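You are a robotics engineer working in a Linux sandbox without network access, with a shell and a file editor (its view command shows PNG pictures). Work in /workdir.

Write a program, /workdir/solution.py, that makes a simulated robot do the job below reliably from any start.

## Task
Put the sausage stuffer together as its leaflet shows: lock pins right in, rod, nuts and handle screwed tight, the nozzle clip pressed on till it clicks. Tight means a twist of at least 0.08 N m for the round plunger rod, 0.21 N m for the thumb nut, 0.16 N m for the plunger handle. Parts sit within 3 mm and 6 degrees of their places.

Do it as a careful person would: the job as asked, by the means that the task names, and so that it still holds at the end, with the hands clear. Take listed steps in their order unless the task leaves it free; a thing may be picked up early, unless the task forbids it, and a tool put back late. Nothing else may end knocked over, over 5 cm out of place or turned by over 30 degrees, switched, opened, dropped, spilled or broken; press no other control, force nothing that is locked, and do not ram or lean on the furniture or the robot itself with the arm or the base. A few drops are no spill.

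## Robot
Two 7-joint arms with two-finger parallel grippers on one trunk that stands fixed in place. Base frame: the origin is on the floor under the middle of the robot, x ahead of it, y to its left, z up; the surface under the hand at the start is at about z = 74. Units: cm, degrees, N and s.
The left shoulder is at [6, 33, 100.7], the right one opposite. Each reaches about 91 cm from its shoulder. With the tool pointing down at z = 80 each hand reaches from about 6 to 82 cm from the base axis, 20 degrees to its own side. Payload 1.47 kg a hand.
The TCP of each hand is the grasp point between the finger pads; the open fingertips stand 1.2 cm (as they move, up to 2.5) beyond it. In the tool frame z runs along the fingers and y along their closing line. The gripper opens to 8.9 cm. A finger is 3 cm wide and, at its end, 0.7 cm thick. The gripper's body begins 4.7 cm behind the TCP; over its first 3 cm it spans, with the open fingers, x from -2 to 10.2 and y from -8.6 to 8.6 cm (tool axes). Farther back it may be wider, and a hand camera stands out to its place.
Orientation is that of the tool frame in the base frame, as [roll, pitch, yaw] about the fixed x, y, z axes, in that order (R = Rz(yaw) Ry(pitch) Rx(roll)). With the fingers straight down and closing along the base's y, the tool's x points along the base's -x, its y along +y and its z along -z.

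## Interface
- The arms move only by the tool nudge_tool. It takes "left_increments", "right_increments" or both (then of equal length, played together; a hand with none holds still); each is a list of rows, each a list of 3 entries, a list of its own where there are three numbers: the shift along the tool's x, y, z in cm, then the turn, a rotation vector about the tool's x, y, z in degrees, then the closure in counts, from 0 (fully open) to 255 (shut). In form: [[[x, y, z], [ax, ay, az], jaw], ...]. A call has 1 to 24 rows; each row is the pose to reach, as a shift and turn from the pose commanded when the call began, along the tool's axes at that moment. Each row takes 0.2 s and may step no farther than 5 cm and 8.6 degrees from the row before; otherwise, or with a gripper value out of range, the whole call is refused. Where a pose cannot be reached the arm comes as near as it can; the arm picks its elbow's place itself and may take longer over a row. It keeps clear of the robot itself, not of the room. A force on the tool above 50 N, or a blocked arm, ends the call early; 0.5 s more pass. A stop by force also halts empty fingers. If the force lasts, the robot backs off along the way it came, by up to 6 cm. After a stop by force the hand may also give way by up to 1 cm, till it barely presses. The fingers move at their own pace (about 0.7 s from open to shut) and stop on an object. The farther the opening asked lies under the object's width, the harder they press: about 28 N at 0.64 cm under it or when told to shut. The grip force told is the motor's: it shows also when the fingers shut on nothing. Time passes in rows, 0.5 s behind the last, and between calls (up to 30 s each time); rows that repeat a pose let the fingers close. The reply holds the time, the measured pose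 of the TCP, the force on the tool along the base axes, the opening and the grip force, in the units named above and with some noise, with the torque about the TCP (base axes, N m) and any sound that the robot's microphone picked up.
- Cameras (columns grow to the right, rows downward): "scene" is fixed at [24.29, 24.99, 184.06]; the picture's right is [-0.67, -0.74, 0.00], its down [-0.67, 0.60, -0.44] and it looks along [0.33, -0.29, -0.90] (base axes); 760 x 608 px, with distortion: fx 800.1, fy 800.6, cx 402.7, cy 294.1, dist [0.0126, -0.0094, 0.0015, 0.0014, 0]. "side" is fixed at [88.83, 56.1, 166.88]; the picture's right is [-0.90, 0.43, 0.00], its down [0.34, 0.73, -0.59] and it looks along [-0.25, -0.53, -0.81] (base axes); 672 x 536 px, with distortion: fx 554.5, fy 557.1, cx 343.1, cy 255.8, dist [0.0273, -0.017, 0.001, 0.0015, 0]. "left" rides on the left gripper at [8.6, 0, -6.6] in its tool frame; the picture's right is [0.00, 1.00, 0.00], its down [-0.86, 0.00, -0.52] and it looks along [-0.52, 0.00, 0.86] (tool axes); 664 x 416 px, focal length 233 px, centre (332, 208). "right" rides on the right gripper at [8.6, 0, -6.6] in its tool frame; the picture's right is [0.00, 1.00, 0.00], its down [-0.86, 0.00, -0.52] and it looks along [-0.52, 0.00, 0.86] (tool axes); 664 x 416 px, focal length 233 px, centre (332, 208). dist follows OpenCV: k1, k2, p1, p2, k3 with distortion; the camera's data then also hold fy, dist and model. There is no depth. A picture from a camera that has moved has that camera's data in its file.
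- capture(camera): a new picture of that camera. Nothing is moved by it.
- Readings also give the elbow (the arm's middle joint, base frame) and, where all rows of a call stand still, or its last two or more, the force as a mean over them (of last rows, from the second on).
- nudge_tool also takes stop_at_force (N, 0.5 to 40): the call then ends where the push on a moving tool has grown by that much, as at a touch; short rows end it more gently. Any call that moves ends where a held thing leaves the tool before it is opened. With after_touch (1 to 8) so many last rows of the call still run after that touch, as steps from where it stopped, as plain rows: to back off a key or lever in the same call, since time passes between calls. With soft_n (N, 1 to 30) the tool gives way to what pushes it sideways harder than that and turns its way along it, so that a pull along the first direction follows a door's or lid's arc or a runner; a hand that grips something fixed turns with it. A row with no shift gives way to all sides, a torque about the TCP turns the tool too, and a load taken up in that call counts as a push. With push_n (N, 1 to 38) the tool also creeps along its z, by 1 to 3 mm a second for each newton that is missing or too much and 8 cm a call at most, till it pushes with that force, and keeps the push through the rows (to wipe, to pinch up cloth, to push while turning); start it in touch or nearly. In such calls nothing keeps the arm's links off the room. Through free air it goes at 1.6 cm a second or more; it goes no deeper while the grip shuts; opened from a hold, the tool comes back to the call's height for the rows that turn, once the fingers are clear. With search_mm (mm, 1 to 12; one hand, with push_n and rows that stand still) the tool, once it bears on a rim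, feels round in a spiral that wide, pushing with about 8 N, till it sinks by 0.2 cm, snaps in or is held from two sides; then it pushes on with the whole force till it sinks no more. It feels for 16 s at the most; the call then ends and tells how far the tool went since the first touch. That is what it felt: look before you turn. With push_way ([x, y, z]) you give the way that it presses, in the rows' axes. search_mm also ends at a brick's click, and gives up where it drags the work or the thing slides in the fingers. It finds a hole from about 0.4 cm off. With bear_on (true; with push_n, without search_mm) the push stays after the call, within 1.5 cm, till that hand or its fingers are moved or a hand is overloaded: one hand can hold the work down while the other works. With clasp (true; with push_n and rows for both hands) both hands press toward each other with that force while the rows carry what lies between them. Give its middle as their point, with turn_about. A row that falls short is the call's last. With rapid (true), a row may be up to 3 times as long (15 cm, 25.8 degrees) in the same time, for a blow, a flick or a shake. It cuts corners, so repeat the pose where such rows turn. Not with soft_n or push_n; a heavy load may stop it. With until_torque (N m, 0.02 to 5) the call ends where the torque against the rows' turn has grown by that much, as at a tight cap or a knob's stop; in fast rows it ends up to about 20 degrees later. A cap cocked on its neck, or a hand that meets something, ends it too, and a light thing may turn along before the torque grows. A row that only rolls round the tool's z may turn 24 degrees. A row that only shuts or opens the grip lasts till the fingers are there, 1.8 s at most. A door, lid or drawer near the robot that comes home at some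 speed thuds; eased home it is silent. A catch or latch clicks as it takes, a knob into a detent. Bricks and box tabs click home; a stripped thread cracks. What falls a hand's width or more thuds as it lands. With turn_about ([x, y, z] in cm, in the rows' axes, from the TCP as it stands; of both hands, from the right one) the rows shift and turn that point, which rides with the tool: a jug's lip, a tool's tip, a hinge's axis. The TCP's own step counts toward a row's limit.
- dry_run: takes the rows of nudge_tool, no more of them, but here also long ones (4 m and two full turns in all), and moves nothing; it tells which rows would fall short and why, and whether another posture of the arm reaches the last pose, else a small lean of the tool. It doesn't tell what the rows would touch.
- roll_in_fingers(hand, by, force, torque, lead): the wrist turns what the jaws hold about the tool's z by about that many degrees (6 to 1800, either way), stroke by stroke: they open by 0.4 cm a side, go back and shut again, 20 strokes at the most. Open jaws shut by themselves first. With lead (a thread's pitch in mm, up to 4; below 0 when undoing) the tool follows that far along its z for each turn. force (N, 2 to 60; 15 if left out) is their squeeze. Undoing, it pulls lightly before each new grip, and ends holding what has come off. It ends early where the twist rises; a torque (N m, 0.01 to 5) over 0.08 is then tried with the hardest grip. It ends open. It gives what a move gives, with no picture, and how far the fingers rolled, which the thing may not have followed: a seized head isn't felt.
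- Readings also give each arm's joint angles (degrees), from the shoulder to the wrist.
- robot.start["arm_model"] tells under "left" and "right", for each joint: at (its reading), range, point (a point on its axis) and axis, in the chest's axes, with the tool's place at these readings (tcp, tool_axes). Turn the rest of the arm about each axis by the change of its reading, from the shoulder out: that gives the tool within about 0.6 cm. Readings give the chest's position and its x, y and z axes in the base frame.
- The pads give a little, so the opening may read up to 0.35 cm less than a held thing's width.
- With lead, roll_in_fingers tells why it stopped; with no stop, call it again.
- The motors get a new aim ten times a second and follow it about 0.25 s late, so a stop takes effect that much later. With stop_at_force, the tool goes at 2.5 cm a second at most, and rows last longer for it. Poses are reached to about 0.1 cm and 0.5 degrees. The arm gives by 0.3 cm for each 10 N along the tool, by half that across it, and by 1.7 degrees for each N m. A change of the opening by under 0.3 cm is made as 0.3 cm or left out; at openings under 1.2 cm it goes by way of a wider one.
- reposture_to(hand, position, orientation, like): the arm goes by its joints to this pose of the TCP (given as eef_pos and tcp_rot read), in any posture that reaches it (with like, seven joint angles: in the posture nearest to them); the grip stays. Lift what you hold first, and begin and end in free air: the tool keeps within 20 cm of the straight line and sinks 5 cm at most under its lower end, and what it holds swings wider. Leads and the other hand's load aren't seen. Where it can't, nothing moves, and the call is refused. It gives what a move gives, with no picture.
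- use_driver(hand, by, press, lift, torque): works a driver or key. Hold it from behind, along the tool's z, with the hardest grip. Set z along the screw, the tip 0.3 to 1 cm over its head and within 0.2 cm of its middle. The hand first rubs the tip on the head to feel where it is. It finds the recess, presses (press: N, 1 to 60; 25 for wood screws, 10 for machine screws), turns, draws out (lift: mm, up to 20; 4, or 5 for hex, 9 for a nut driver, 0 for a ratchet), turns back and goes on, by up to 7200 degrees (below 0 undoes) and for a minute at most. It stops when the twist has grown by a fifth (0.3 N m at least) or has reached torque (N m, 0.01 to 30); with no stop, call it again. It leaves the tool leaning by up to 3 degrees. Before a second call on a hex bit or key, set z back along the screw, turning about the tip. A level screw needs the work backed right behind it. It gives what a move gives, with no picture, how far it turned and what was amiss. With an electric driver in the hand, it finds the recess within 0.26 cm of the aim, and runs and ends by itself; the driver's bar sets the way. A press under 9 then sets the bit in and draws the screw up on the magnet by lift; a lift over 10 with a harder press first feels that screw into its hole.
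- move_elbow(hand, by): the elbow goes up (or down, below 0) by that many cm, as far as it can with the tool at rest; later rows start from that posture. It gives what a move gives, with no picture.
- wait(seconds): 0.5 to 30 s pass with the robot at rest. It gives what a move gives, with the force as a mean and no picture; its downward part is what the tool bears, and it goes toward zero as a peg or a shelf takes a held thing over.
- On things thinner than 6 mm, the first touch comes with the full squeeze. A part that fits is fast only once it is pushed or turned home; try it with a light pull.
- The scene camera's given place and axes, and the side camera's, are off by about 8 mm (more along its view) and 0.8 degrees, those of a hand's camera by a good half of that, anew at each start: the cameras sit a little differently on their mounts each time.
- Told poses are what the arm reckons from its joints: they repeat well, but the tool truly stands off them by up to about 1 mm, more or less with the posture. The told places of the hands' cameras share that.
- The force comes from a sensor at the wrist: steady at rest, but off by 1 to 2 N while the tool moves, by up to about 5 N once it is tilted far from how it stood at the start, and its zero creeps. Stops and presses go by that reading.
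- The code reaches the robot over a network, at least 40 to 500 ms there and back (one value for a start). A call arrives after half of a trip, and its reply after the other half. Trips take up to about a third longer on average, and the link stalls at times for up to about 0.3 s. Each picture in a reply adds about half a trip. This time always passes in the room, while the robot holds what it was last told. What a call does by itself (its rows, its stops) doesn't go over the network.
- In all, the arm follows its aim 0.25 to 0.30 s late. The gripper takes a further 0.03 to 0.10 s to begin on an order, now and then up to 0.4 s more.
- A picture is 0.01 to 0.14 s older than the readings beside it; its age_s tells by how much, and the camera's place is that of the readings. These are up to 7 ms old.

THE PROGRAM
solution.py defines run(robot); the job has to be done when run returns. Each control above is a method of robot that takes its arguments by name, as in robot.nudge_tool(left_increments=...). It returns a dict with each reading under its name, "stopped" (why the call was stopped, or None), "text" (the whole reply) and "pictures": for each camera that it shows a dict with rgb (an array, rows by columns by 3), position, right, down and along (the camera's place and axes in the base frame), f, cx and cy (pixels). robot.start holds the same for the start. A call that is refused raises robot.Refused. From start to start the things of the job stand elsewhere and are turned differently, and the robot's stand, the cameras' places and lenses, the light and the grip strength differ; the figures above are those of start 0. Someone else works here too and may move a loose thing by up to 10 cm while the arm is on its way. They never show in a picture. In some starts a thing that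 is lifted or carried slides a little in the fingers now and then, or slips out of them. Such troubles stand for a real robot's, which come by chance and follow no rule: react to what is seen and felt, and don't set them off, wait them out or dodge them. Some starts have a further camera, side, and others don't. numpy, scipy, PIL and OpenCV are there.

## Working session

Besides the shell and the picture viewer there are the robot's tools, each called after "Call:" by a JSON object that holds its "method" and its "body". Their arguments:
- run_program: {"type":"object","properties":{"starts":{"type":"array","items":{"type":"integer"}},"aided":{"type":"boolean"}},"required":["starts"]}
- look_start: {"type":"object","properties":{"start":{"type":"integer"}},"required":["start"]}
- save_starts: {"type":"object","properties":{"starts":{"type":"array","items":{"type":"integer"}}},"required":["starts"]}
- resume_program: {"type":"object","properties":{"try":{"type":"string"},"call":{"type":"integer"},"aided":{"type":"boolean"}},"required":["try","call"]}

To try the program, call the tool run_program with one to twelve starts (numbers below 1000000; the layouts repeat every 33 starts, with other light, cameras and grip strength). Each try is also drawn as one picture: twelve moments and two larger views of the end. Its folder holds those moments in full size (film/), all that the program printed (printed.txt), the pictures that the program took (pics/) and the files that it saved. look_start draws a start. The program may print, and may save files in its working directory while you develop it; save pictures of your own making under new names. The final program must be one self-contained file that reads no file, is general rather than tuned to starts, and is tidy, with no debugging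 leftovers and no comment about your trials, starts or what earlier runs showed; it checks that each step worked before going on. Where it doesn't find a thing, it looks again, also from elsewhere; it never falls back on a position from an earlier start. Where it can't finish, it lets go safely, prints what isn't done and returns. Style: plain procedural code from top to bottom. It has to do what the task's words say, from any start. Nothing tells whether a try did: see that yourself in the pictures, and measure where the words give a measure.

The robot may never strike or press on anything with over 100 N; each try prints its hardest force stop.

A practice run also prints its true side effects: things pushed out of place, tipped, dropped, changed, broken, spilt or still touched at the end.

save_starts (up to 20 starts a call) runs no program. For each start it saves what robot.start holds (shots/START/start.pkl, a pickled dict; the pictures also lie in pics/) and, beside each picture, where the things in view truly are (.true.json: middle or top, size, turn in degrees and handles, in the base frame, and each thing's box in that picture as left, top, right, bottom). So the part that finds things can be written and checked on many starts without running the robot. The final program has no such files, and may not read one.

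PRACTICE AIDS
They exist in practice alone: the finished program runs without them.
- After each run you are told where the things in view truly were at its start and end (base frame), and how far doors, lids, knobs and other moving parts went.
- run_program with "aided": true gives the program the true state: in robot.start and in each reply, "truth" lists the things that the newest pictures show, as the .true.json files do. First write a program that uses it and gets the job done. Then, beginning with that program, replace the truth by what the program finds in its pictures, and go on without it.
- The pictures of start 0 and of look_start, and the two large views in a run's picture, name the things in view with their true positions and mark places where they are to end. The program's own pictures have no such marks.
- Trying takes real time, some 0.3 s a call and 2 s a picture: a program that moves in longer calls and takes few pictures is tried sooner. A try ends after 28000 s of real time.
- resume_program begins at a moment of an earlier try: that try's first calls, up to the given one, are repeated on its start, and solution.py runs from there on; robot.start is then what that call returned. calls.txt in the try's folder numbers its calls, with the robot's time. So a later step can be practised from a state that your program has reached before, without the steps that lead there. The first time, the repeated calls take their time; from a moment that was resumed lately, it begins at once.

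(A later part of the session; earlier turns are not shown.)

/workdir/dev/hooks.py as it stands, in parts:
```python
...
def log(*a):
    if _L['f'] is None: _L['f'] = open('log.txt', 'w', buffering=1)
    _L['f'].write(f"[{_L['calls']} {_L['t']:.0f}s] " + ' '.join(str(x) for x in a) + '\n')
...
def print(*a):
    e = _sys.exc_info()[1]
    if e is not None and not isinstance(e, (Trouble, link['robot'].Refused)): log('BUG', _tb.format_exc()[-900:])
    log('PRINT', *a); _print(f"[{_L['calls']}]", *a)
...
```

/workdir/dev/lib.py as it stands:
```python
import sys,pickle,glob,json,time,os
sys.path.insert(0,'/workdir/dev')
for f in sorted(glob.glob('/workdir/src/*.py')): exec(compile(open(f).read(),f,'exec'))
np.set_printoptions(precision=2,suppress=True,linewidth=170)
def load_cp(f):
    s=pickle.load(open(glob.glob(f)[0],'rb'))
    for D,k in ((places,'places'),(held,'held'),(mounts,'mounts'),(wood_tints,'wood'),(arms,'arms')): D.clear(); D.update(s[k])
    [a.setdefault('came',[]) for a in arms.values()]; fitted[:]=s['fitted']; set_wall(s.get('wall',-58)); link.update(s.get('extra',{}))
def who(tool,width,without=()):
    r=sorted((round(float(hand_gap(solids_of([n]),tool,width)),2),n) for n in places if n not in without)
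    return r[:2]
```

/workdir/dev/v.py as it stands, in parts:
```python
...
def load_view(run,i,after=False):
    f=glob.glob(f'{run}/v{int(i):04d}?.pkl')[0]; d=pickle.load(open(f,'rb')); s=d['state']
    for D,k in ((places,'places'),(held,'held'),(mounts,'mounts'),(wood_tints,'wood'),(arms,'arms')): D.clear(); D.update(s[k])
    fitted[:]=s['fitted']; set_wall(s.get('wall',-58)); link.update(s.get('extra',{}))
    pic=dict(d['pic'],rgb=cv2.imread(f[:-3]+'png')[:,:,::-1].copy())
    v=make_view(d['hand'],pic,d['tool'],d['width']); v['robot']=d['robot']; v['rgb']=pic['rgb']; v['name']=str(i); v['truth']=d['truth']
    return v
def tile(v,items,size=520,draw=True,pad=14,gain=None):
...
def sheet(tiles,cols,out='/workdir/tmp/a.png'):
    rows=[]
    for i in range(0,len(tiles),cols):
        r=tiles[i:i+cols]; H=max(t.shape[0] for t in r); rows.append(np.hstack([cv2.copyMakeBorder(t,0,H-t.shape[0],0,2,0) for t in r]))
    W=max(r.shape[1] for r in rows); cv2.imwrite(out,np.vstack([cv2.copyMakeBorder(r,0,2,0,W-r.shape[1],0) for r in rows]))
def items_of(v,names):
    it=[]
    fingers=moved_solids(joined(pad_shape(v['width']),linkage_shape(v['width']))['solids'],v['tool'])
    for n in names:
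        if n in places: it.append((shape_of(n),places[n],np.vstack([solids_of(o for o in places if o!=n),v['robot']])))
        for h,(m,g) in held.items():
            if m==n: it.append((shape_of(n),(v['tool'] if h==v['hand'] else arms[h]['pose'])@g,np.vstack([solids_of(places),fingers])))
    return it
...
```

```bash
cd /workdir && grep "^\[\(20[0-9]\|21[7-9]\|22[0-9]\) " runs/044_start47/log.txt | grep "repos\|nudge" | cut -c1-330; cat > tmp/t.py <<'E'
exec(open('/workdir/dev/v.py').read().split("if __name__")[0])
T=[]
for run,i,n in (('043',243,'piston'),('047',249,'piston'),('043',124,'seal'),('043',127,'seal')):
    v=load_view('runs/044_start'+run[1:],i); T.append(tile(v,items_of(v,[n]),400,pad=30))
sheet(T,4)
E
python3 tmp/t.py
```

```text
[201 452s] nudge l 1r j169  56.83 7.13 89.65 | 179.9 0.0 -50.3 F -0.1 -0.4 0.1 T 0.07 -0.02 0.00 w 3.0 0.2 q 22 23 6 99 -3 58 -22 ey 54   
[202 456s] repos l   46.00 7.13 100.03 | 179.9 0.0 -50.4 F 0.0 -1.0 -0.1 T 0.13 0.02 0.01 w 3.0 0.1 q -47 1 80 111 -1 69 -17 ey 55 dq 5  
[203 458s] repos l   47.49 49.24 114.84 | -114.2 -29.2 -24.1 F 0.1 -0.1 0.2 T 0.03 0.08 0.02 w 3.0 0.2 q -19 -37 9 145 -73 38 34 ey 71 dq 0  
[204 458s] REFUSED reposture_to it found no way there; nothing moved
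[205 460s] repos l   40.71 52.71 110.01 | -118.8 -52.7 -29.4 F 0.6 -0.3 0.3 T 0.03 0.12 0.08 w 3.0 0.1 q -5 -56 -27 161 -110 23 60 ey 76 dq 1  
[206 460s] REFUSED reposture_to it found no way there; nothing moved
[207 462s] repos l   39.52 47.34 104.22 | -135.7 -65.3 -26.1 F 0.3 -0.3 0.1 T 0.04 0.09 0.04 w 3.0 0.1 q 3 -66 -46 170 -128 16 72 ey 81 dq 1  
[208 462s] REFUSED reposture_to it found no way there; nothing moved
[209 467s] nudge l 6r j169 {'stop_at_force': 10} 38.25 38.46 100.67 | -170.7 -74.2 -6.4 F 0.4 0.0 -0.1 T 0.03 0.06 -0.01 w 3.0 0.0 q 7 -76 -62 178 -138 9 76 ey 84   ["left hand out of reach, approached as far as the arm can: row 6 (row 6: the arm would meet the robot's body; short by 1.7 cm and 3.0 degrees)"]
[218 493s] repos l   68.59 30.52 91.13 | -179.7 -75.0 0.1 F 0.4 0.0 -1.4 T 0.03 0.08 -0.01 w 1.36 27.8 q 54 59 -63 131 -7 -62 53 ey 57 dq 5  
[219 495s] repos l   59.50 27.24 86.55 | 143.4 -38.2 35.5 F 0.4 -0.1 -1.7 T 0.01 0.04 0.00 w 1.36 28.0 q 43 28 -52 142 -43 -46 76 ey 67 dq 2  
[220 496s] repos l   47.48 20.87 91.14 | 140.3 -24.6 28.5 F 0.1 0.0 -1.2 T 0.03 0.06 -0.02 w 1.36 28.5 q 28 -5 -37 154 -79 -28 96 ey 78 dq 1  
[221 496s] REFUSED reposture_to it found no way there; nothing moved
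[222 499s] repos l   39.09 22.51 94.84 | 148.7 -40.2 20.1 F 0.4 0.1 -1.4 T 0.01 0.07 -0.03 w 1.36 27.9 q 12 -36 -23 167 -108 -13 110 ey 80 dq 6  
[223 499s] REFUSED reposture_to it found no way there; nothing moved
[224 500s] repos l   37.68 26.12 96.20 | 158.9 -55.5 15.1 F 0.3 -0.1 -1.2 T 0.03 0.10 0.00 w 1.36 27.8 q 9 -52 -18 172 -130 -4 125 ey 78 dq 1  
[225 500s] REFUSED reposture_to it found no way there; nothing moved
[226 504s] nudge l 4r j255 {'stop_at_force': 10} 38.03 30.24 99.81 | 177.5 -73.8 2.2 F 0.5 -0.4 -1.2 T 0.04 0.10 0.02 w 1.36 28.2 q 7 -69 -21 179 -143 7 125 ey 78   ["left hand out of reach, approached as far as the arm can: row 4 (row 4: the arm would meet the robot's body; short by 0.4 cm and 1.0 degrees)"]
[227 504s] REFUSED reposture_to it found no way there; nothing moved
[228 506s] repos l   45.16 40.86 105.99 | -144.4 -59.4 -10.9 F 0.1 -0.5 -1.5 T 0.06 0.08 0.08 w 1.36 27.7 q 8 -49 -15 162 -95 29 77 ey 80 dq 1  
[229 508s] repos l   45.09 42.80 100.67 | -148.6 -18.8 -3.8 F -0.1 -0.1 -0.9 T -0.01 0.06 0.01 w 1.36 28.1 q 9 -29 -9 146 -46 52 28 ey 77 dq 1  
```

View /workdir/tmp/a.png

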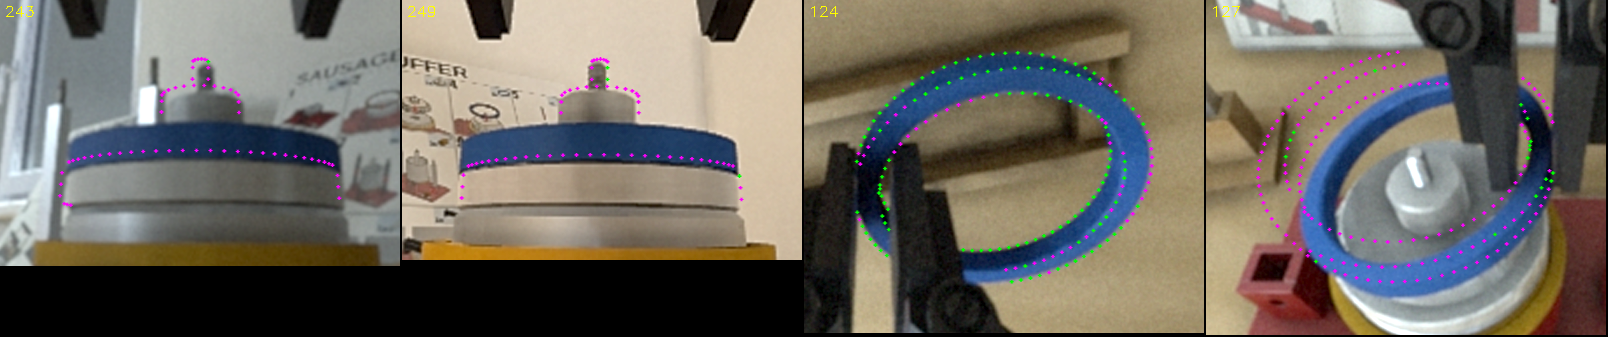

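```bash
cd /workdir && cat > tmp/t.py <<'E'
import re,glob,numpy as np
Q=[];n=0
for f in glob.glob('runs/04[1234]_start*/log.txt'):
    L=open(f).read().split('\n')
    ref=[l for l in L if 'REFUSED' in l]
    if ref: print(f,len(ref),set(l.split('] ')[1][:70] for l in ref))
    for l in L:
        m=re.search(r'\] (repos|nudge) .* q (-?\d+) (-?\d+) (-?\d+) (-?\d+) (-?\d+) (-?\d+) (-?\d+)',l)
        if m and int(m.group(5))>156: Q.append((int(m.group(5)),f[5:16],l.split()[0],m.group(1),'reach' in l))
print(len(Q)); print(sorted(Q)[::-1][:40])
E
python3 tmp/t.py
```

```text
runs/044_start36/log.txt 4 {'REFUSED reposture_to it found no way there; nothing moved'}
runs/043_start4/log.txt 3 {'REFUSED reposture_to it found no way there; nothing moved'}
runs/042_start21/log.txt 3 {'REFUSED reposture_to it found no way there; nothing moved'}
runs/044_start41/log.txt 6 {'REFUSED reposture_to it found no way there; nothing moved'}
runs/043_start28/log.txt 3 {'REFUSED reposture_to it found no way there; nothing moved'}
runs/042_start20/log.txt 4 {'REFUSED reposture_to it found no way there; nothing moved'}
runs/043_start5/log.txt 9 {'REFUSED reposture_to it found no way there; nothing moved'}
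runs/042_start26/log.txt 2 {'REFUSED reposture_to it found no way there; nothing moved'}
runs/042_start16/log.txt 6 {'REFUSED reposture_to it found no way there; nothing moved'}
runs/041_start6/log.txt 4 {'REFUSED reposture_to it found no way there; nothing moved'}
runs/043_start33/log.txt 6 {'REFUSED reposture_to it found no way there; nothing moved'}
runs/041_start9/log.txt 7 {'REFUSED reposture_to it found no way there; nothing moved'}
runs/041_start10/log.txt 3 {'REFUSED reposture_to it found no way there; nothing moved'}
runs/041_start11/log.txt 2 {'REFUSED reposture_to it found no way there; nothing moved'}
runs/044_start40/log.txt 2 {'REFUSED reposture_to it found no way there; nothing moved'}
runs/044_start42/log.txt 2 {'REFUSED reposture_to it found no way there; nothing moved'}
runs/044_start39/log.txt 4 {'REFUSED reposture_to it found no way there; nothing moved'}
runs/041_start5/log.txt 7 {'REFUSED reposture_to it found no way there; nothing moved'}
runs/041_start1/log.txt 2 {'REFUSED reposture_to it found no way there; nothing moved'}
runs/042_start18/log.txt 1 {'REFUSED reposture_to it found no way there; nothing moved'}
runs/042_start22/log.txt 1 {'REFUSED reposture_to it found no way there; nothing moved'}
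runs/044_start43/log.txt 3 {'REFUSED reposture_to it found no way there; nothing moved'}
runs/043_start29/log.txt 3 {'REFUSED reposture_to it found no way there; nothing moved'}
runs/042_start14/log.txt 10 {'REFUSED reposture_to it found no way there; nothing moved'}
runs/043_start30/log.txt 5 {'REFUSED reposture_to it found no way there; nothing moved'}
runs/044_start38/log.txt 4 {'REFUSED reposture_to it found no way there; nothing moved'}
runs/043_start31/log.txt 5 {'REFUSED reposture_to it found no way there; nothing moved'}
runs/044_start37/log.txt 1 {'REFUSED reposture_to it found no way there; nothing moved'}
runs/043_start2/log.txt 3 {'REFUSED reposture_to it found no way there; nothing moved'}
runs/042_start23/log.txt 3 {'REFUSED reposture_to it found no way there; nothing moved'}
runs/044_start46/log.txt 1 {'REFUSED reposture_to it found no way there; nothing moved'}
runs/041_start3/log.txt 7 {'REFUSED reposture_to it found no way there; nothing moved'}
runs/044_start44/log.txt 4 {'REFUSED reposture_to it found no way there; nothing moved'}
runs/041_start7/log.txt 3 {'REFUSED reposture_to it found no way there; nothing moved'}
runs/043_start1/log.txt 6 {'REFUSED reposture_to it found no way there; nothing moved'}
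runs/044_start45/log.txt 2 {'REFUSED reposture_to it found no way there; nothing moved'}
runs/041_start12/log.txt 5 {'REFUSED reposture_to it found no way there; nothing moved'}
runs/042_start24/log.txt 3 {'REFUSED reposture_to it found no way there; nothing moved'}
runs/042_start19/log.txt 1 {'REFUSED reposture_to it found no way there; nothing moved'}
runs/043_start8/log.txt 4 {'REFUSED reposture_to it found no way there; nothing moved'}
runs/044_start47/log.txt 10 {'REFUSED reposture_to it found no way there; nothing moved'}
runs/041_start13/log.txt 2 {'REFUSED reposture_to it found no way there; nothing moved'}
runs/042_start17/log.txt 8 {'REFUSED reposture_to it found no way there; nothing moved'}
runs/041_start32/log.txt 3 {'REFUSED reposture_to it found no way there; nothing moved'}
159
[(179, '044_start47', '[226', 'nudge', True), (179, '042_start14', '[183', 'nudge', True), (178, '044_start47', '[210', 'nudge', False), (178, '044_start47', '[209', 'nudge', True), (173, '043_start28', '[322', 'repos', False), (172, '044_start47', '[224', 'repos', False), (172, '042_start14', '[776', 'repos', False), (172, '042_start14', '[181', 'repos', False), (171, '044_start45', '[611', 'repos', False), (170, '044_start47', '[207', 'repos', False), (170, '044_start38', '[557', 'repos', False), (170, '043_start5/', '[584', 'repos', False), (170, '043_start4/', '[554', 'repos', False), (170, '043_start33', '[541', 'repos', False), (170, '043_start31', '[564', 'repos', False), (170, '043_start30', '[698', 'repos', False), (170, '043_start2/', '[590', 'repos', False), (170, '043_start1/', '[570', 'repos', False), (170, '042_start24', '[592', 'repos', False), (170, '042_start19', '[569', 'repos', False), (170, '042_start17', '[683', 'repos', False), (170, '041_start5/', '[636', 'repos',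 False), (170, '041_start12', '[628', 'repos', False), (169, '042_start21', '[352', 'repos', False), (168, '042_start26', '[310', 'repos', False), (168, '041_start5/', '[758', 'repos', False), (167, '044_start47', '[222', 'repos', False), (167, '044_start42', '[314', 'repos', False), (167, '043_start28', '[743', 'repos', False), (167, '042_start21', '[341', 'repos', False), (167, '042_start14', '[179', 'repos', False), (166, '044_start45', '[610', 'repos', False), (166, '044_start42', '[303', 'repos', False), (166, '044_start38', '[329', 'repos', False), (166, '043_start5/', '[353', 'repos', False), (166, '043_start28', '[745', 'nudge', False), (166, '043_start28', '[742', 'repos', False), (166, '043_start28', '[323', 'repos', False), (166, '043_start2/', '[589', 'repos', False), (166, '043_start1/', '[569', 'repos', False)]
```

```bash
cd /workdir && ls src dev tmp | head -100 && wc -l src/* && grep -n "IN_AIR" src/*
```

```text
dev:
a.py
b.py
build.py
c.py
col.py
common.py
dims.py
e.py
exp1.py
exp2.py
fake.py
hooks.py
k.py
k.sh
l.sh
lib.py
m.py
m.sh
meas.py
meas1.py
meas2.py
models0.py
smoke.py
sub.py
tr.py
truthpose.py
v.py
x0.py

src:
00_head.py
10_geom.py
20_parts.py
25_arm.py
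30_vision.py
40_motion.py
50_sight.py
60_grasp.py
65_survey.py
66_locate.py
70_handling.py
80_steps.py
90_run.py

tmp:
D.pkl
a.png
b.png
c1.py
c1.txt
c2.py
c2.txt
c3.py
cal.py
cal2.py
cnt.py
cv.py
d1.py
d2.py
d3.py
drop.py
e.py
f1.py
f2.out
f2.py
f2b.py
f3.py
f4.py
f5.py
f6.py
f7.py
f8.py
f9.py
fail0.pkl
fail2.pkl
fail21.pkl
fail27.pkl
fail28.pkl
fail32.pkl
fail8.pkl
fn.py
found_2.pkl
found_4.pkl
fs.py
g1.py
g2.py
g3.py
g4.py
g5.py
g6.py
h.py
h2.py
h3.py
la.py
lean.pkl
mon.txt
nw.py
o1
o2
    17 src/00_head.py
   227 src/10_geom.py
   117 src/20_parts.py
   153 src/25_arm.py
   153 src/30_vision.py
   302 src/40_motion.py
   126 src/50_sight.py
   231 src/60_grasp.py
    54 src/65_survey.py
   273 src/66_locate.py
   318 src/70_handling.py
   322 src/80_steps.py
   144 src/90_run.py
  2437 total
src/50_sight.py:6:IN_AIR = (0.25, 0.25, 0.25, 1, 1, 1)
src/70_handling.py:14:    elif spread != IN_AIR:
src/70_handling.py:98:        grasp(name, dict(plan, tool=places[name] @ inverse(plan["grip"])), IN_AIR)
```

```bash
cd /workdir && cat src/40_motion.py
```

```text
# ---------------------------------------------------------------- what is known, and moving about

link = {}        # the robot and its time
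sounds = []      # what the microphone has picked up
arms = {}        # for each hand its latest readings and the pose that it was told to hold
places = {}      # the pose of each thing that lies or stands somewhere
held = {}        # for each hand with a part in it, the part's name and its pose in the tool's frame
lost = {}        # for each part whose place is not known, the pose that its middle had last
fitted = []      # the parts that are on the base
tried = []       # the grips that have been tried in this step, so that another one is preferred next
dead_ends = []   # the parts and hands that found no way to a seat, so that the other hand is preferred next
drifts = {hand: np.zeros(3) for hand in HANDS}      # how far each tool stands off the place that its arm reckons
CHANCE = np.random.default_rng(0)


class Trouble(Exception):
    """A step did not go as planned."""


def take_readings(reply):
    link["time"] = reply["t"]
    for hand in HANDS:
        pose = shift(*drifts[hand] + reply[hand + "_eef_pos"])
        pose[:3, :3] = Rotation.from_euler("xyz", reply[hand + "_tcp_rot"], degrees=True).as_matrix()
        arms.setdefault(hand, {"aim": pose, "jaw": 0, "crept": False}).update(
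            pose=pose, joints=np.array(reply[hand + "_joint angles"]), width=reply[hand + "_grip_width"],
            squeeze=reply[hand + "_grip_force"], force=np.array(reply[hand + "_wrist_force"]), torque=np.array(reply[hand + "_torque"]))


def order(control, **arguments):
    reply = getattr(link["robot"], control)(**arguments)
    take_readings(reply)
    sounds.append(str(reply.get("heard", "")))
    return reply


def note_lost(name, pose):
    lost[name] = pose @ shift(*middle_of(name))
    if name != "base":
        places.pop(name, None)


def check_loads():
    """Notice a part that has slipped out of the fingers."""
    for hand, (name, grip) in list(held.items()):
        if arms[hand]["jaw"] == 255 and arms[hand]["width"] < 0.5 * arms[hand]["gripped"]:
            del held[hand]
            note_lost(name, arms[hand]["pose"] @ grip)
            raise Trouble(f"the {name} slipped out of the fingers")


def nudge(hand, steps, **options):
    """Play rows of six numbers each, counted from the pose that the hand was told to hold."""
    arm = arms[hand]
    rows = [[[float(value) for value in step[:3]], [float(value) for value in step[3:]], arm["jaw"]] for step in steps]
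    reply = order("nudge_tool", **{hand + "_increments": rows}, **options)
    arm["aim"] = stepped(arm["aim"], steps[-1])
    miss = abs(step_between(arm["aim"], arm["pose"]))
    if reply["stopped"] or arm["crept"] or "push_n" in options or any("out of reach" in key for key in reply) or miss[3:].max() > 4:
        arm["aim"] = arm["pose"]
    arm["stopped"] = bool(reply["stopped"])
    arm["crept"] = "push_n" in options or (arm["crept"] and not np.any(steps))
    check_loads()
    return reply


def glide(hand, goal, pace=2.0, **options):
    """Move the tool in a straight line, by at most pace cm a row. Returns whether it got there."""
    for _ in range(12):
        step, crept = step_between(arms[hand]["aim"], goal), arms[hand]["crept"]
        count = int(max(np.linalg.norm(step[:3]) / pace, np.linalg.norm(step[3:]) / 6)) + 1
        stopped = nudge(hand, [step * row / count for row in range(1, min(count, 24) + 1)], **options)["stopped"]
        if stopped and "left the tool" not in stopped:
            return False
        if count <= 24 and not stopped and not crept:
            break
    return np.linalg.norm(arms[hand]["pose"][:3, 3] - goal[:3, 3]) < 0.8


def set_jaws(hand, width):
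    arms[hand]["jaw"] = int(np.clip(round(255 * (1 - width / WIDEST)), 0, 255))
    return nudge(hand, [np.zeros(6)])


def hand_solids(hand, tool):
    """The hand and what it holds."""
    width = arms[hand]["width"]
    load = [moved(shape_of(held[hand][0]), held[hand][1])] if hand in held else []
    return moved_solids(joined(pad_shape(width), linkage_shape(width), HOUSING, *load)["solids"], tool)


def arm_solids(hand):
    (tool,), (balls,) = forward(hand, arms[hand]["joints"])
    elbow, wrist = balls[0, :3], balls[-1, :3]
    forearm = moved(tube(7, -6, np.linalg.norm(wrist - elbow) + 6), aimed(elbow, wrist - elbow, (0, 1, 0)))
    return np.vstack([hand_solids(hand, tool), joined(forearm, moved(joined(CAMERA, tube(5.5, -30, -15)), tool))["solids"]])


def solids_of(names):
    return np.vstack([np.zeros((0, 17))] + [moved_solids(shape_of(name)["solids"], places[name]) for name in names])


def obstacles(*without):
    return np.vstack([ROOM["solids"], solids_of(name for name in places if name not in without)])


def housing_gap(solids, tool):
    """Thin things are taken as stouter than they are, so that none slips between the balls of the skin."""
    stout = solids.copy()
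    stout[:, [12, 13, 15]] = np.maximum(solids[:, [12, 13, 15]], 0.9)
    return gap(stout, placed(HOUSING_SKIN, tool))


def hand_gap(solids, tool, width):
    return min(gap(solids, placed(finger_skin(round(width, 1)), tool)), housing_gap(solids, tool))


def arm_gap(hand, posture, solids):
    """The room round the whole arm, with its load, in this posture."""
    (tool,), (balls,) = forward(hand, posture)
    load = [gap(solids, placed(part_skin(kind_of(held[hand][0])), tool @ held[hand][1]))] if hand in held else []
    return min(hand_gap(solids, tool, arms[hand]["width"]), gap(solids, balls), *load)


def best_posture(hand, tool, solids=None, like=None, onward=()):
    """The least awkward posture for a pose and for moving on from it to the onward poses, and its cost.

    With like, one that is near that posture.
    """
    postures = postures_for(hand, tool)
    costs, ways, best = strain(hand, postures), [postures], (None, np.inf)
    for further in (postures_for(hand, pose) for pose in onward):
        if not len(further):
            return best
        apart = np.linalg.norm(postures[:, None] - further, axis=2)
        ways.append(further[apart.argmin(1)])
        costs = np.maximum(costs, strain(hand, ways[-1]) + np.where(apart.min(1) > 45, np.inf, 0))
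    if like is not None:
        costs = 0.1 * costs + (((postures - like) / 30) ** 2).sum(1)
    for index in np.argsort(costs)[:60:3]:
        if costs[index] >= best[1]:
            break
        space = 4.0 if solids is None else gap(solids, np.vstack(forward(hand, [way[index] for way in ways])[1]))
        if space > 0.5 * len(onward) and costs[index] + (4 - space) / 2 < best[1]:
            best = postures[index], costs[index] + (4 - space) / 2
    return best


def raised(hand, posture, height, aside=(0, 0)):
    """A like posture with the tool higher up, drawn in as far as the arm's reach demands."""
    tool = shift(*aside, height) @ forward(hand, posture)[0][0]
    while spare_reach(hand, tool) < 2 and tool[0, 3] > 25:
        tool = shift(*unit((SHOULDERS[hand] - tool[:3, 3]) * (1, 1, 0))) @ tool
    higher = best_posture(hand, tool, like=posture)[0]
    return posture if higher is None else higher


def route_risk(hand, route, solids):
    """By how much the arm lacks the room that it should have on its way through these postures."""
    way = np.vstack([np.linspace(one, two, int(abs(two - one).max() / 2.5) + 2) for one, two in zip(route, route[1:])])
    tools = forward(hand, way)[0]
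    ends = [(0.8 * arm_gap(hand, way[end], solids), tools[end, :3, 3]) for end in (0, -1)]
    beside = wall_room(hand, way)
    if (beside < np.minimum(1.8, beside[0] - 0.05 + 0.15 * abs(way - way[0])[:, :4].max(1))).any():
        return np.inf
    risk, skip = 0.0, 0
    for posture, tool in zip(way, tools):
        skip -= 1
        if skip < 0:
            need = min(2.5, *(min(space, 1.0) + 0.12 * np.linalg.norm(tool[:3, 3] - place) for space, place in ends))
            space = arm_gap(hand, posture, solids)
            risk, skip = max(risk, need - space), int(space >= 4)
        if risk > 3:
            break
    return risk


def way_out(hand, posture, solids):
    """The posture in the open that is easiest to get to from one that is hemmed in."""
    options = [raised(hand, posture, height, reach * turn(z=angle)[:2, 0]) for height, reach in ((6, 9), (14, 7), (20, 12)) for angle in range(0, 360, 45)]
    return min(options, key=lambda option: route_risk(hand, [posture, option], solids) - 0.3 * arm_gap(hand, option, solids))


def in_the_open(hand, posture, solids):
    """A like posture well above the bench, with the most room round it."""
    x, _, z = forward(hand, posture)[0][0, :3, 3]
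    options = [raised(hand, posture, height - z, (ahead - x, 0)) for height in (100, 108, 116) for ahead in (38, 46, 54)]
    return min(options, key=lambda option: route_risk(hand, [posture, option], solids) - 0.3 * arm_gap(hand, option, solids))


def shortened(hand, route, solids):
    if len(route) < 3:
        return route
    farthest = next((index for index in range(len(route) - 1, 1, -1) if route_risk(hand, [route[0], route[index]], solids) <= 0), 1)
    return route[:1] + shortened(hand, route[farthest:], solids)


def grown_routes(hand, start, end, solids):
    """For an arm that is shut in: trees of clear ways grow from both ends, and each new twig is joined to the other tree."""
    trees = [[start]], [[end]]
    for count in range(3000):
        own, other = trees[count % 2], trees[1 - count % 2]
        target = np.clip(start + CHANCE.random() * (end - start) + CHANCE.normal(0, 22, 7), LOWEST + 8, HIGHEST - 8)
        twig = min(own, key=lambda way: np.linalg.norm(way[-1] - target))
        via = twig[-1] + (target - twig[-1]) * min(1, CHANCE.uniform(10, 35) / np.linalg.norm(target - twig[-1]))
        if via[3] > 30 and arm_gap(hand, via, solids) > 2 and route_risk(hand, [twig[-1], via], solids) <= 0:
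            own.append(twig + [via])
            rest = min(other, key=lambda way: np.linalg.norm(way[-1] - via))
            if route_risk(hand, [via, rest[-1]], solids) <= 0:
                yield shortened(hand, rest + own[-1][::-1] if count % 2 else own[-1] + rest[::-1], solids)


def routes(hand, start, end, solids):
    """Lists of postures that lead from one to another, the simplest first."""
    yield [start, end]
    for height in (0, 7, 14):
        yield [start, raised(hand, (start + end) / 2, height), end]
    for height in (6, 12, 20, 28):
        one, two = raised(hand, start, height), raised(hand, end, height)
        yield from ([start, one, end], [start, two, end], [start, one, two, end], [start, one, raised(hand, (one + two) / 2, 8), two, end])
    one, two = way_out(hand, start, solids), way_out(hand, end, solids)
    yield from ([start, one, two, end], *([start, one, raised(hand, (one + two) / 2, height), two, end] for height in (0, 8, 16)))
    near, far = in_the_open(hand, one, solids), in_the_open(hand, two, solids)
    yield from ([start, near, far, end], [start, one, near, far, end], [start, near, far, two, end], [start, one, near, far, two, end])
    for spread in CHANCE.normal(size=(100, 7)) * (20, 15, 25, 15, 20, 20, 10):
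        for first, last in (([start, one], [two, end]), ([start, one, near], [far, two, end])):
            via = np.clip((first[-1] + last[0]) / 2 + spread, LOWEST + 8, HIGHEST - 8)
            if forward(hand, via)[0][0, 0, 3] > 28 and via[3] > 30:
                yield first + [via] + last


def swings_wide(hand, posture):
    """Whether the tool would stray from the straight line by more than the robot allows on the way to a posture."""
    way = forward(hand, np.linspace(arms[hand]["joints"], posture, 15))[0][:, :3, 3]
    return np.linalg.norm(way - np.linspace(way[0], way[-1], 15), axis=1).max() > 15 or way[:, 2].min() < way[[0, -1], 2].min() - 3.5


def repose(hand, tool, posture):
    """Go by the joints to a pose; where the robot would refuse that, in shorter stages."""
    angles = Rotation.from_matrix(tool[:3, :3]).as_euler("xyz", degrees=True)
    reply = None
    if not swings_wide(hand, posture):
        with contextlib.suppress(link["robot"].Refused):
            reply = order("reposture_to", hand=hand, position=(tool[:3, 3] - drifts[hand]).tolist(), orientation=angles.tolist(), like=posture.tolist())
    if reply is None and abs(posture - arms[hand]["joints"]).max() > 25:
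        middle = (posture + arms[hand]["joints"]) / 2
        repose(hand, forward(hand, middle)[0][0], middle)
        return repose(hand, tool, posture)
    blocked = reply["stopped"] if reply else not glide(hand, tool, stop_at_force=10)
    blocked = blocked or np.linalg.norm(arms[hand]["force"]) > 14
    arms[hand].update(aim=arms[hand]["pose"] if blocked else tool, crept=False)
    check_loads()
    if blocked:
        raise Trouble(f"the {hand} arm met something on its way")


def tuck_in(hand):
    """Swing the elbow away from the wall while the tool stays where it is."""
    postures = postures_for(hand, arms[hand]["pose"])
    postures = postures[wall_room(hand, postures) > 4]
    repose(hand, arms[hand]["pose"], postures[np.linalg.norm(postures - arms[hand]["joints"], axis=1).argmin()])


def travel(hand, tool, posture=None):
    """Bring the tool to a pose in free air, round whatever is in the way."""
    if wall_room(hand, arms[hand]["joints"])[0] < 1.5:
        tuck_in(hand)
    solids = np.vstack([obstacles(), arm_solids(OTHER[hand])])
    end = best_posture(hand, tool, solids, posture)[0]
    if end is None or arm_gap(hand, end, solids) < 0:
        raise Trouble(f"the {hand} arm cannot reach where it should go")
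    best = np.inf, None
    for route in routes(hand, arms[hand]["joints"], end, solids):
        best = min(best, (route_risk(hand, route, solids), route), key=lambda pair: pair[0])
        if best[0] <= 0:
            break
    for route in itertools.islice(grown_routes(hand, arms[hand]["joints"], end, solids), 12 * int(best[0] > 1)):
        best = min(best, (route_risk(hand, route, solids), route), key=lambda pair: pair[0])
    if best[0] > 1.5:
        raise Trouble(f"the {hand} arm has no clear way")
    for via in best[1][1:-1]:
        repose(hand, forward(hand, via)[0][0], via)
    repose(hand, tool, end)


def rest_pose(hand):
    return shift(34, 31 if hand == "left" else -27, 104) @ turn(z=180) @ DOWN


@functools.lru_cache(maxsize=None)
def parked(hand):
    """The room that a hand takes up at rest."""
    return moved_solids(joined(box((-4, 11), (-9, 9), (-12, 2.5)), tube(7, -35, -12))["solids"], rest_pose(hand))


def make_way_for(hand):
    """Send the other arm back to its own side."""
    other = OTHER[hand]
    if np.linalg.norm(arms[other]["pose"][:3, 3] - rest_pose(other)[:3, 3]) > 2:
        travel(other, rest_pose(other))
```

```bash
cd /workdir && cat src/70_handling.py
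```

```text
# ---------------------------------------------------------------- taking and putting

def grasp(name, grip, spread=ON_BENCH):
    """Go to a part, look at it once more, and close the fingers on it."""
    hand = grip["hand"]
    tried.append((name, hand, grip["tool"][:3, 2] + grip["tool"][:3, 0]))
    set_jaws(hand, grip["opening"])
    travel(hand, grip["tool"] @ shift(z=-STANDOFF), grip["posture"])
    pose, share = look_again(name, look(hand), spread)
    if share > 0.35:
        places[name] = pose
    elif spread != IN_AIR:
        note_lost(name, places[name])
        raise Trouble(f"the {name} is not where it was")
    tool = places[name] @ inverse(grip["grip"])
    if apart(grip["tool"], tool) > 1.5:
        raise Trouble(f"the {name} has moved")
    glide(hand, tool @ shift(z=1 - STANDOFF))
    if not glide(hand, tool, 0.5, stop_at_force=8):
        raise Trouble(f"the fingers met something on their way to the {name}")
    set_jaws(hand, 0)
    if not -0.5 < arms[hand]["width"] - grip["width"] < 0.4:
        set_jaws(hand, grip["opening"])
        raise Trouble(f"the fingers did not close on the {name} as they should")
    arms[hand].update(gripped=arms[hand]["width"], threaded=False)


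def note_grip(name, grip):
    offset = (inverse(arms[grip["hand"]]["pose"]) @ places.pop(name))[:3, 3] - grip["grip"][:3, 3]
    held[grip["hand"]] = name, shift(offset[0], 0, offset[2]) @ grip["grip"]


def take(name, grip):
    """Pick a part up and see how it lies in the fingers."""
    hand = grip["hand"]
    make_way_for(hand)
    grasp(name, grip)
    note_grip(name, grip)
    if not draw_out(hand, lift_of(name) * Z):
        raise Trouble(f"the {name} does not come away")
    check_grip(look(hand))


def draw_out(hand, offset):
    """Move the part in the hand by an offset, or leave it where it is if something holds it. Returns whether it came."""
    start = arms[hand]["aim"]
    if glide(hand, shift(*offset) @ start, 0.5, stop_at_force=12) or not arms[hand]["stopped"]:
        return True
    glide(hand, start, 0.3, stop_at_force=20)
    let_go(hand)
    return False


def check_grip(view):
    """Note how the part lies in the fingers. Returns whether it has slid in them or cannot be made out."""
    hand = view["hand"]
    name, before = held[hand]
    grip, share = refit_held(view)
    if share < 0.8:
        far, better = refit_held(view, SWUNG if share < 0.4 else SLID, 30, 1)
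        across = np.linalg.norm(np.cross((far - grip)[:3, 3], unit(MOUNT[:3, 3])))
        if better > share + (0.13 if across > 0.3 else 0.25):
            grip, share = far, better
    if share < 0.3:
        return True
    held[hand] = name, grip
    change = step_between(before, grip)
    return np.linalg.norm(change[:3]) > 0.7 or np.linalg.norm(change[3:]) > 6


def grip_of(hand):
    return {"grip": held[hand][1], "width": arms[hand]["width"], "opening": min(arms[hand]["width"] + 1.2, WIDEST)}


def draw_back(hand, opening=1.2):
    """Open the fingers by so much and draw them back."""
    set_jaws(hand, arms[hand]["width"] + opening)
    glide(hand, arms[hand]["aim"] @ shift(z=-STANDOFF), 0.8)


def let_go(hand):
    name, grip = held.pop(hand)
    places[name] = arms[hand]["pose"] @ grip
    draw_back(hand, 0.65 if kind_of(name) in ("pin", "seal", "gasket") else 1.2)


def hand_over(giver, plan):
    """Pass a part to the other hand."""
    taker, name = OTHER[giver], held[giver][0]
    make_way_for(giver)
    travel(giver, plan["place"] @ inverse(held[giver][1]), plan["offering"])
    check_grip(look(giver))
    load = held.pop(giver)
    places[name] = arms[giver]["pose"] @ load[1]
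    try:
        grasp(name, dict(plan, tool=places[name] @ inverse(plan["grip"])), IN_AIR)
    except Trouble:
        lost.pop(name, None)
        places.pop(name, None)
        held[giver] = load
        raise
    note_grip(name, plan)
    draw_back(giver)
    check_grip(look(taker))
    make_way_for(taker)


def work_room(base):
    """The room that the hands need round the base and under the nozzle."""
    return moved_solids(joined(box((-7.5, 7.5), (-12.5, 12.5), (0, 6)), box((-16, 0), (-4, 4), (0, 6)))["solids"], base)


def free_spots(name, rest, keep_free):
    """Poses on the open bench for a part that is to lie so, in several headings."""
    solids, spots = np.vstack([solids_of(other for other in places if other != name), keep_free]), []
    side = np.clip(places[name][1, 3], -20, 20) if name in places else 0
    headings = turned(name, [rest])
    for pose in headings[::1 + len(headings) // 9]:
        options, chosen = [], []
        for x, y in itertools.product(range(36, 70, 3), range(-33, 40, 3)):
            balls = placed(part_skin(kind_of(name)), shift(x, y) @ pose)
            space = gap(solids, balls) if balls[:, 0].min() > 31 and balls[:, 1].min() > ROOM["wall"] + 9 else 0
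            options += [(2 * (4 - space) + np.hypot(x - 48, y - side) / 10, x, y)] if space > 1.5 else []
        for cost, x, y in sorted(options):
            if len(chosen) < (3 if len(headings) > 1 else 8) and all(np.hypot(x - u, y - v) > 8 for _, u, v in chosen):
                chosen.append((cost, x, y))
        spots += [(cost, shift(x, y) @ pose) for cost, x, y in chosen]
    return spots


def good_spots(name, rest, base, keep_free):
    """Free spots, each with the cost of fitting the part from there when its turn has come, the best first."""
    spots, rated, now, costs = free_spots(name, rest, np.vstack([keep_free, work_room(base)])), [], dict(places), {}

    def afterwards(hand, grip):
        if (hand, grip_key(grip)) not in costs:
            costs[hand, grip_key(grip)] = seating(hand, name, grip)[0]
        return costs[hand, grip_key(grip)]

    places.update({step: base @ SEATS[step] for step in ("base",) + STEPS[:STEPS.index(name)] if step not in fitted})
    for cost, spot in spots:
        places[name] = spot
        grip = choose_grip(name, afterwards)
        rated.append((cost / 2 + (grip["total"] if grip else 20 + abs(spot[1, 3]) / 3 + 4 * abs(spot[0, 2])), spot))
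    places.clear()
    places.update(now)
    return sorted(rated, key=lambda pair: pair[0])


def spot_groups(name, rests, base, keep_free):
    """Groups of spots for a part, each with its cost; those of the handiest rest and the least cost come first."""
    for rest in rests:
        rated = good_spots(name, rest, base, keep_free)
        for start, end in ((0, 2), (2, 6), (6, 40)):
            if rated[start:end]:
                yield rated[start][0], [spot for _, spot in rated[start:end]]


def laying(hand, name, grip, spots):
    """The best of these spots for a part so gripped, with the fingers closing level: cost, pose and posture."""
    goals = [spot @ twin for spot in spots for twin in SYMMETRIES[kind_of(name)] if abs((spot @ twin @ inverse(grip["grip"]))[2, 1]) < 0.3]
    return leaving(hand, name, grip, goals[::1 + len(goals) // 25 * 2], 2.5 * Z)


def put_down(hand, spots):
    """Lay the part in the hand on the best of these spots."""
    name = held[hand][0]
    make_way_for(hand)
    for _ in range(3):
        _, spot, posture = laying(hand, name, grip_of(hand), spots)
        if spot is None:
            raise Trouble(f"there is nowhere to put the {name} down")
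        travel(hand, shift(z=2.5) @ spot @ inverse(held[hand][1]), posture)
        if not check_grip(look(hand)):
            break
    glide(hand, shift(z=0.6) @ spot @ inverse(held[hand][1]), 0.8, stop_at_force=5)
    glide(hand, shift(z=-0.3) @ spot @ inverse(held[hand][1]), 0.2, stop_at_force=3)
    let_go(hand)
    places[name] = spot
    places[name], share = look_again(name, look(hand))
    if share < 0.4:
        note_lost(name, spot)
        raise Trouble(f"the {name} did not stay where it was put")


def move_part(name, rests, base, keep_free, limit=np.inf):
    """Move a loose part to a free spot that costs less than the limit. Returns whether there was a way."""
    for cost, spots in spot_groups(name, rests, base, keep_free):
        grip = choose_grip(name, lambda hand, grip: laying(hand, name, grip, spots)[0]) if cost < limit else None
        if grip and grip["total"] < 9:
            take(name, grip)
            put_down(grip["hand"], spots)
            return True
    return False


def put_aside(name, base, keep_free):
    if not move_part(name, [resting(name, places[name])], base, keep_free):
        raise Trouble(f"the {name} cannot be moved out of the way")


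def set_down(hand):
    """Lay down the part in the hand."""
    name = held[hand][0]
    groups = spot_groups(name, rests_of(name) + [resting(name, load_pose(hand))], places["base"], solids_of([]))
    put_down(hand, next((spots for _, spots in groups if laying(hand, name, grip_of(hand), spots)[0] < 9), []))


def loose_parts():
    return [name for name in places if name in SEATS and name not in ["base"] + fitted]


def plan_pickup(name, without=()):
    """The best grip for a part: to fit it at once, else to pass it to the other hand."""
    grip = choose_grip(name, lambda hand, grip: seating(hand, name, grip)[0], without=without)
    if grip is None and kind_of(name) in PASSED:
        wanted = {hand: seating_grips(OTHER[hand], name) for hand in HANDS}
        grip = choose_grip(name, lambda hand, grip: meeting(hand, grip, wanted[hand])["total"], without=without)
    return grip


def pick_up(name):
    """Take a part, or its twin if that is easier to get at; or else clear the way to it, or lay it down better."""
    for twin in [other for other in loose_parts() if kind_of(other) == kind_of(name) and other != name] + [name]:
        grip = plan_pickup(name)
        if grip:
            break
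        places[name], places[twin] = places[twin], places[name]
    if grip:
        if grip["total"] < 7.5 or kind_of(name) in LONG or not move_part(name, rests_of(name)[:1], places["base"], solids_of([]), grip["total"] - 2):
            take(name, grip)
        return
    movable = [other for other in loose_parts() if other != name and kind_of(other) not in LONG]
    movable.sort(key=lambda other: gap(solids_of([other]), np.r_[places[name][:3, 3] - (6, 0, 0), 20][None]))
    if move_part(name, rests_of(name), places["base"], solids_of([]), 20):
        return
    for without in [[other] for other in movable[:3]] + [movable]:
        grip = plan_pickup(name, without) or choose_grip(name, lambda hand, grip: 0, without=without)
        if grip:
            hand = joined(pad_shape(grip["opening"]), linkage_shape(grip["opening"]), HOUSING, CAMERA, tube(6, -40, -15))
            needed = np.vstack([moved_solids(hand["solids"], grip["tool"] @ shift(z=-back)) for back in (0, STANDOFF)])
            spaces = {other: gap(needed, placed(part_skin(kind_of(other)), places[other])) for other in without}
            if spaces and min(spaces.values()) < 1:
                return put_aside(min(spaces, key=spaces.get), places["base"], needed)
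    if not move_part(name, rests_of(name), places["base"], solids_of([])):
        raise Trouble(f"no hand can get at the {name}")


def fetch(name):
    """Get a part into a hand so that it can be fitted, and return that hand."""
    for _ in range(7):
        hand, part = next(((hand, held[hand][0]) for hand in held), (None, None))
        if hand is None:
            pick_up(name)
        elif part == name and seating(hand, name, grip_of(hand))[0] < np.inf:
            return hand
        else:
            plan = meeting(hand, grip_of(hand), seating_grips(OTHER[hand], name) if part == name and kind_of(name) in PASSED else [])
            if plan["total"] < np.inf:
                hand_over(hand, plan)
            else:
                set_down(hand)
    raise Trouble(f"no hand gets a good grip on the {name}")


def swept_by_base(goal):
    step = step_between(places["base"], goal)
    plate = box((-6.6, 6.6), (-10.8, 10.8), (0, 6))["solids"]
    return np.vstack([moved_solids(plate, stepped(places["base"], step * share)) for share in np.linspace(0, 1, 5)])


def in_the_way(solids, space):
    return [name for name in places if name != "base" and gap(solids, placed(part_skin(kind_of(name)), places[name])) < space]


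def base_goal():
    """Where both hands reach down on to the finished stuffer, with the least clearing up to get it there."""
    best = np.inf, None
    for x, y in itertools.product(range(56, 67), range(-8, 11)):
        goal = shift(x, y, places["base"][2, 3])
        cost = np.linalg.norm(goal[:2, 3] - places["base"][:2, 3]) / 10
        spare = np.array([spare_reach(hand, goal @ shift(z=29.3) @ DOWN) for hand in HANDS])
        cost += np.sum(3.5 * ramp(spare, 3.8, 0.3) ** 2 + 20 * (spare < 0.4))
        if cost < best[0]:
            swept = swept_by_base(goal)
            cost += sum(1 if name in SEATS else 0.5 for name in in_the_way(swept, 2.2)) + 99 * any(name not in SEATS for name in in_the_way(swept, 0.8))
            best = min(best, (cost, goal), key=lambda pair: pair[0])
    return best[1]


def bring_base_near():
    """The base is too heavy to lift, so it is slid along the bench."""
    for hand in list(held):
        set_down(hand)
    goal = base_goal()
    if apart(places["base"], goal) < 1.5:
        return
    swept = swept_by_base(goal)
    for name in loose_parts():
        if name in in_the_way(np.vstack([swept, work_room(goal)]) if name == "clip" else swept, 2.2):
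            put_aside(name, goal, swept)
    way = [stepped(places["base"], step_between(places["base"], goal) * share) for share in (0.25, 0.5, 0.75, 1)]
    grip = choose_grip("base", lambda hand, grip: sum(leaving(hand, "base", grip, [pose], 0 * Z)[0] for pose in way) / 4)
    if grip is None:
        raise Trouble("no hand can slide the base nearer")
    hand = grip["hand"]
    make_way_for(hand)
    grasp("base", grip)
    held[hand] = "base", inverse(arms[hand]["pose"]) @ places.pop("base")
    glide(hand, goal @ inverse(held[hand][1]), 0.6)
    let_go(hand)
    places["base"] = levelled(places["base"], goal[2, 3])
    places["base"], share = look_again("base", look(hand))
    if share < 0.5:
        note_lost("base", places["base"])
        raise Trouble("the base is not where it was slid to")
```

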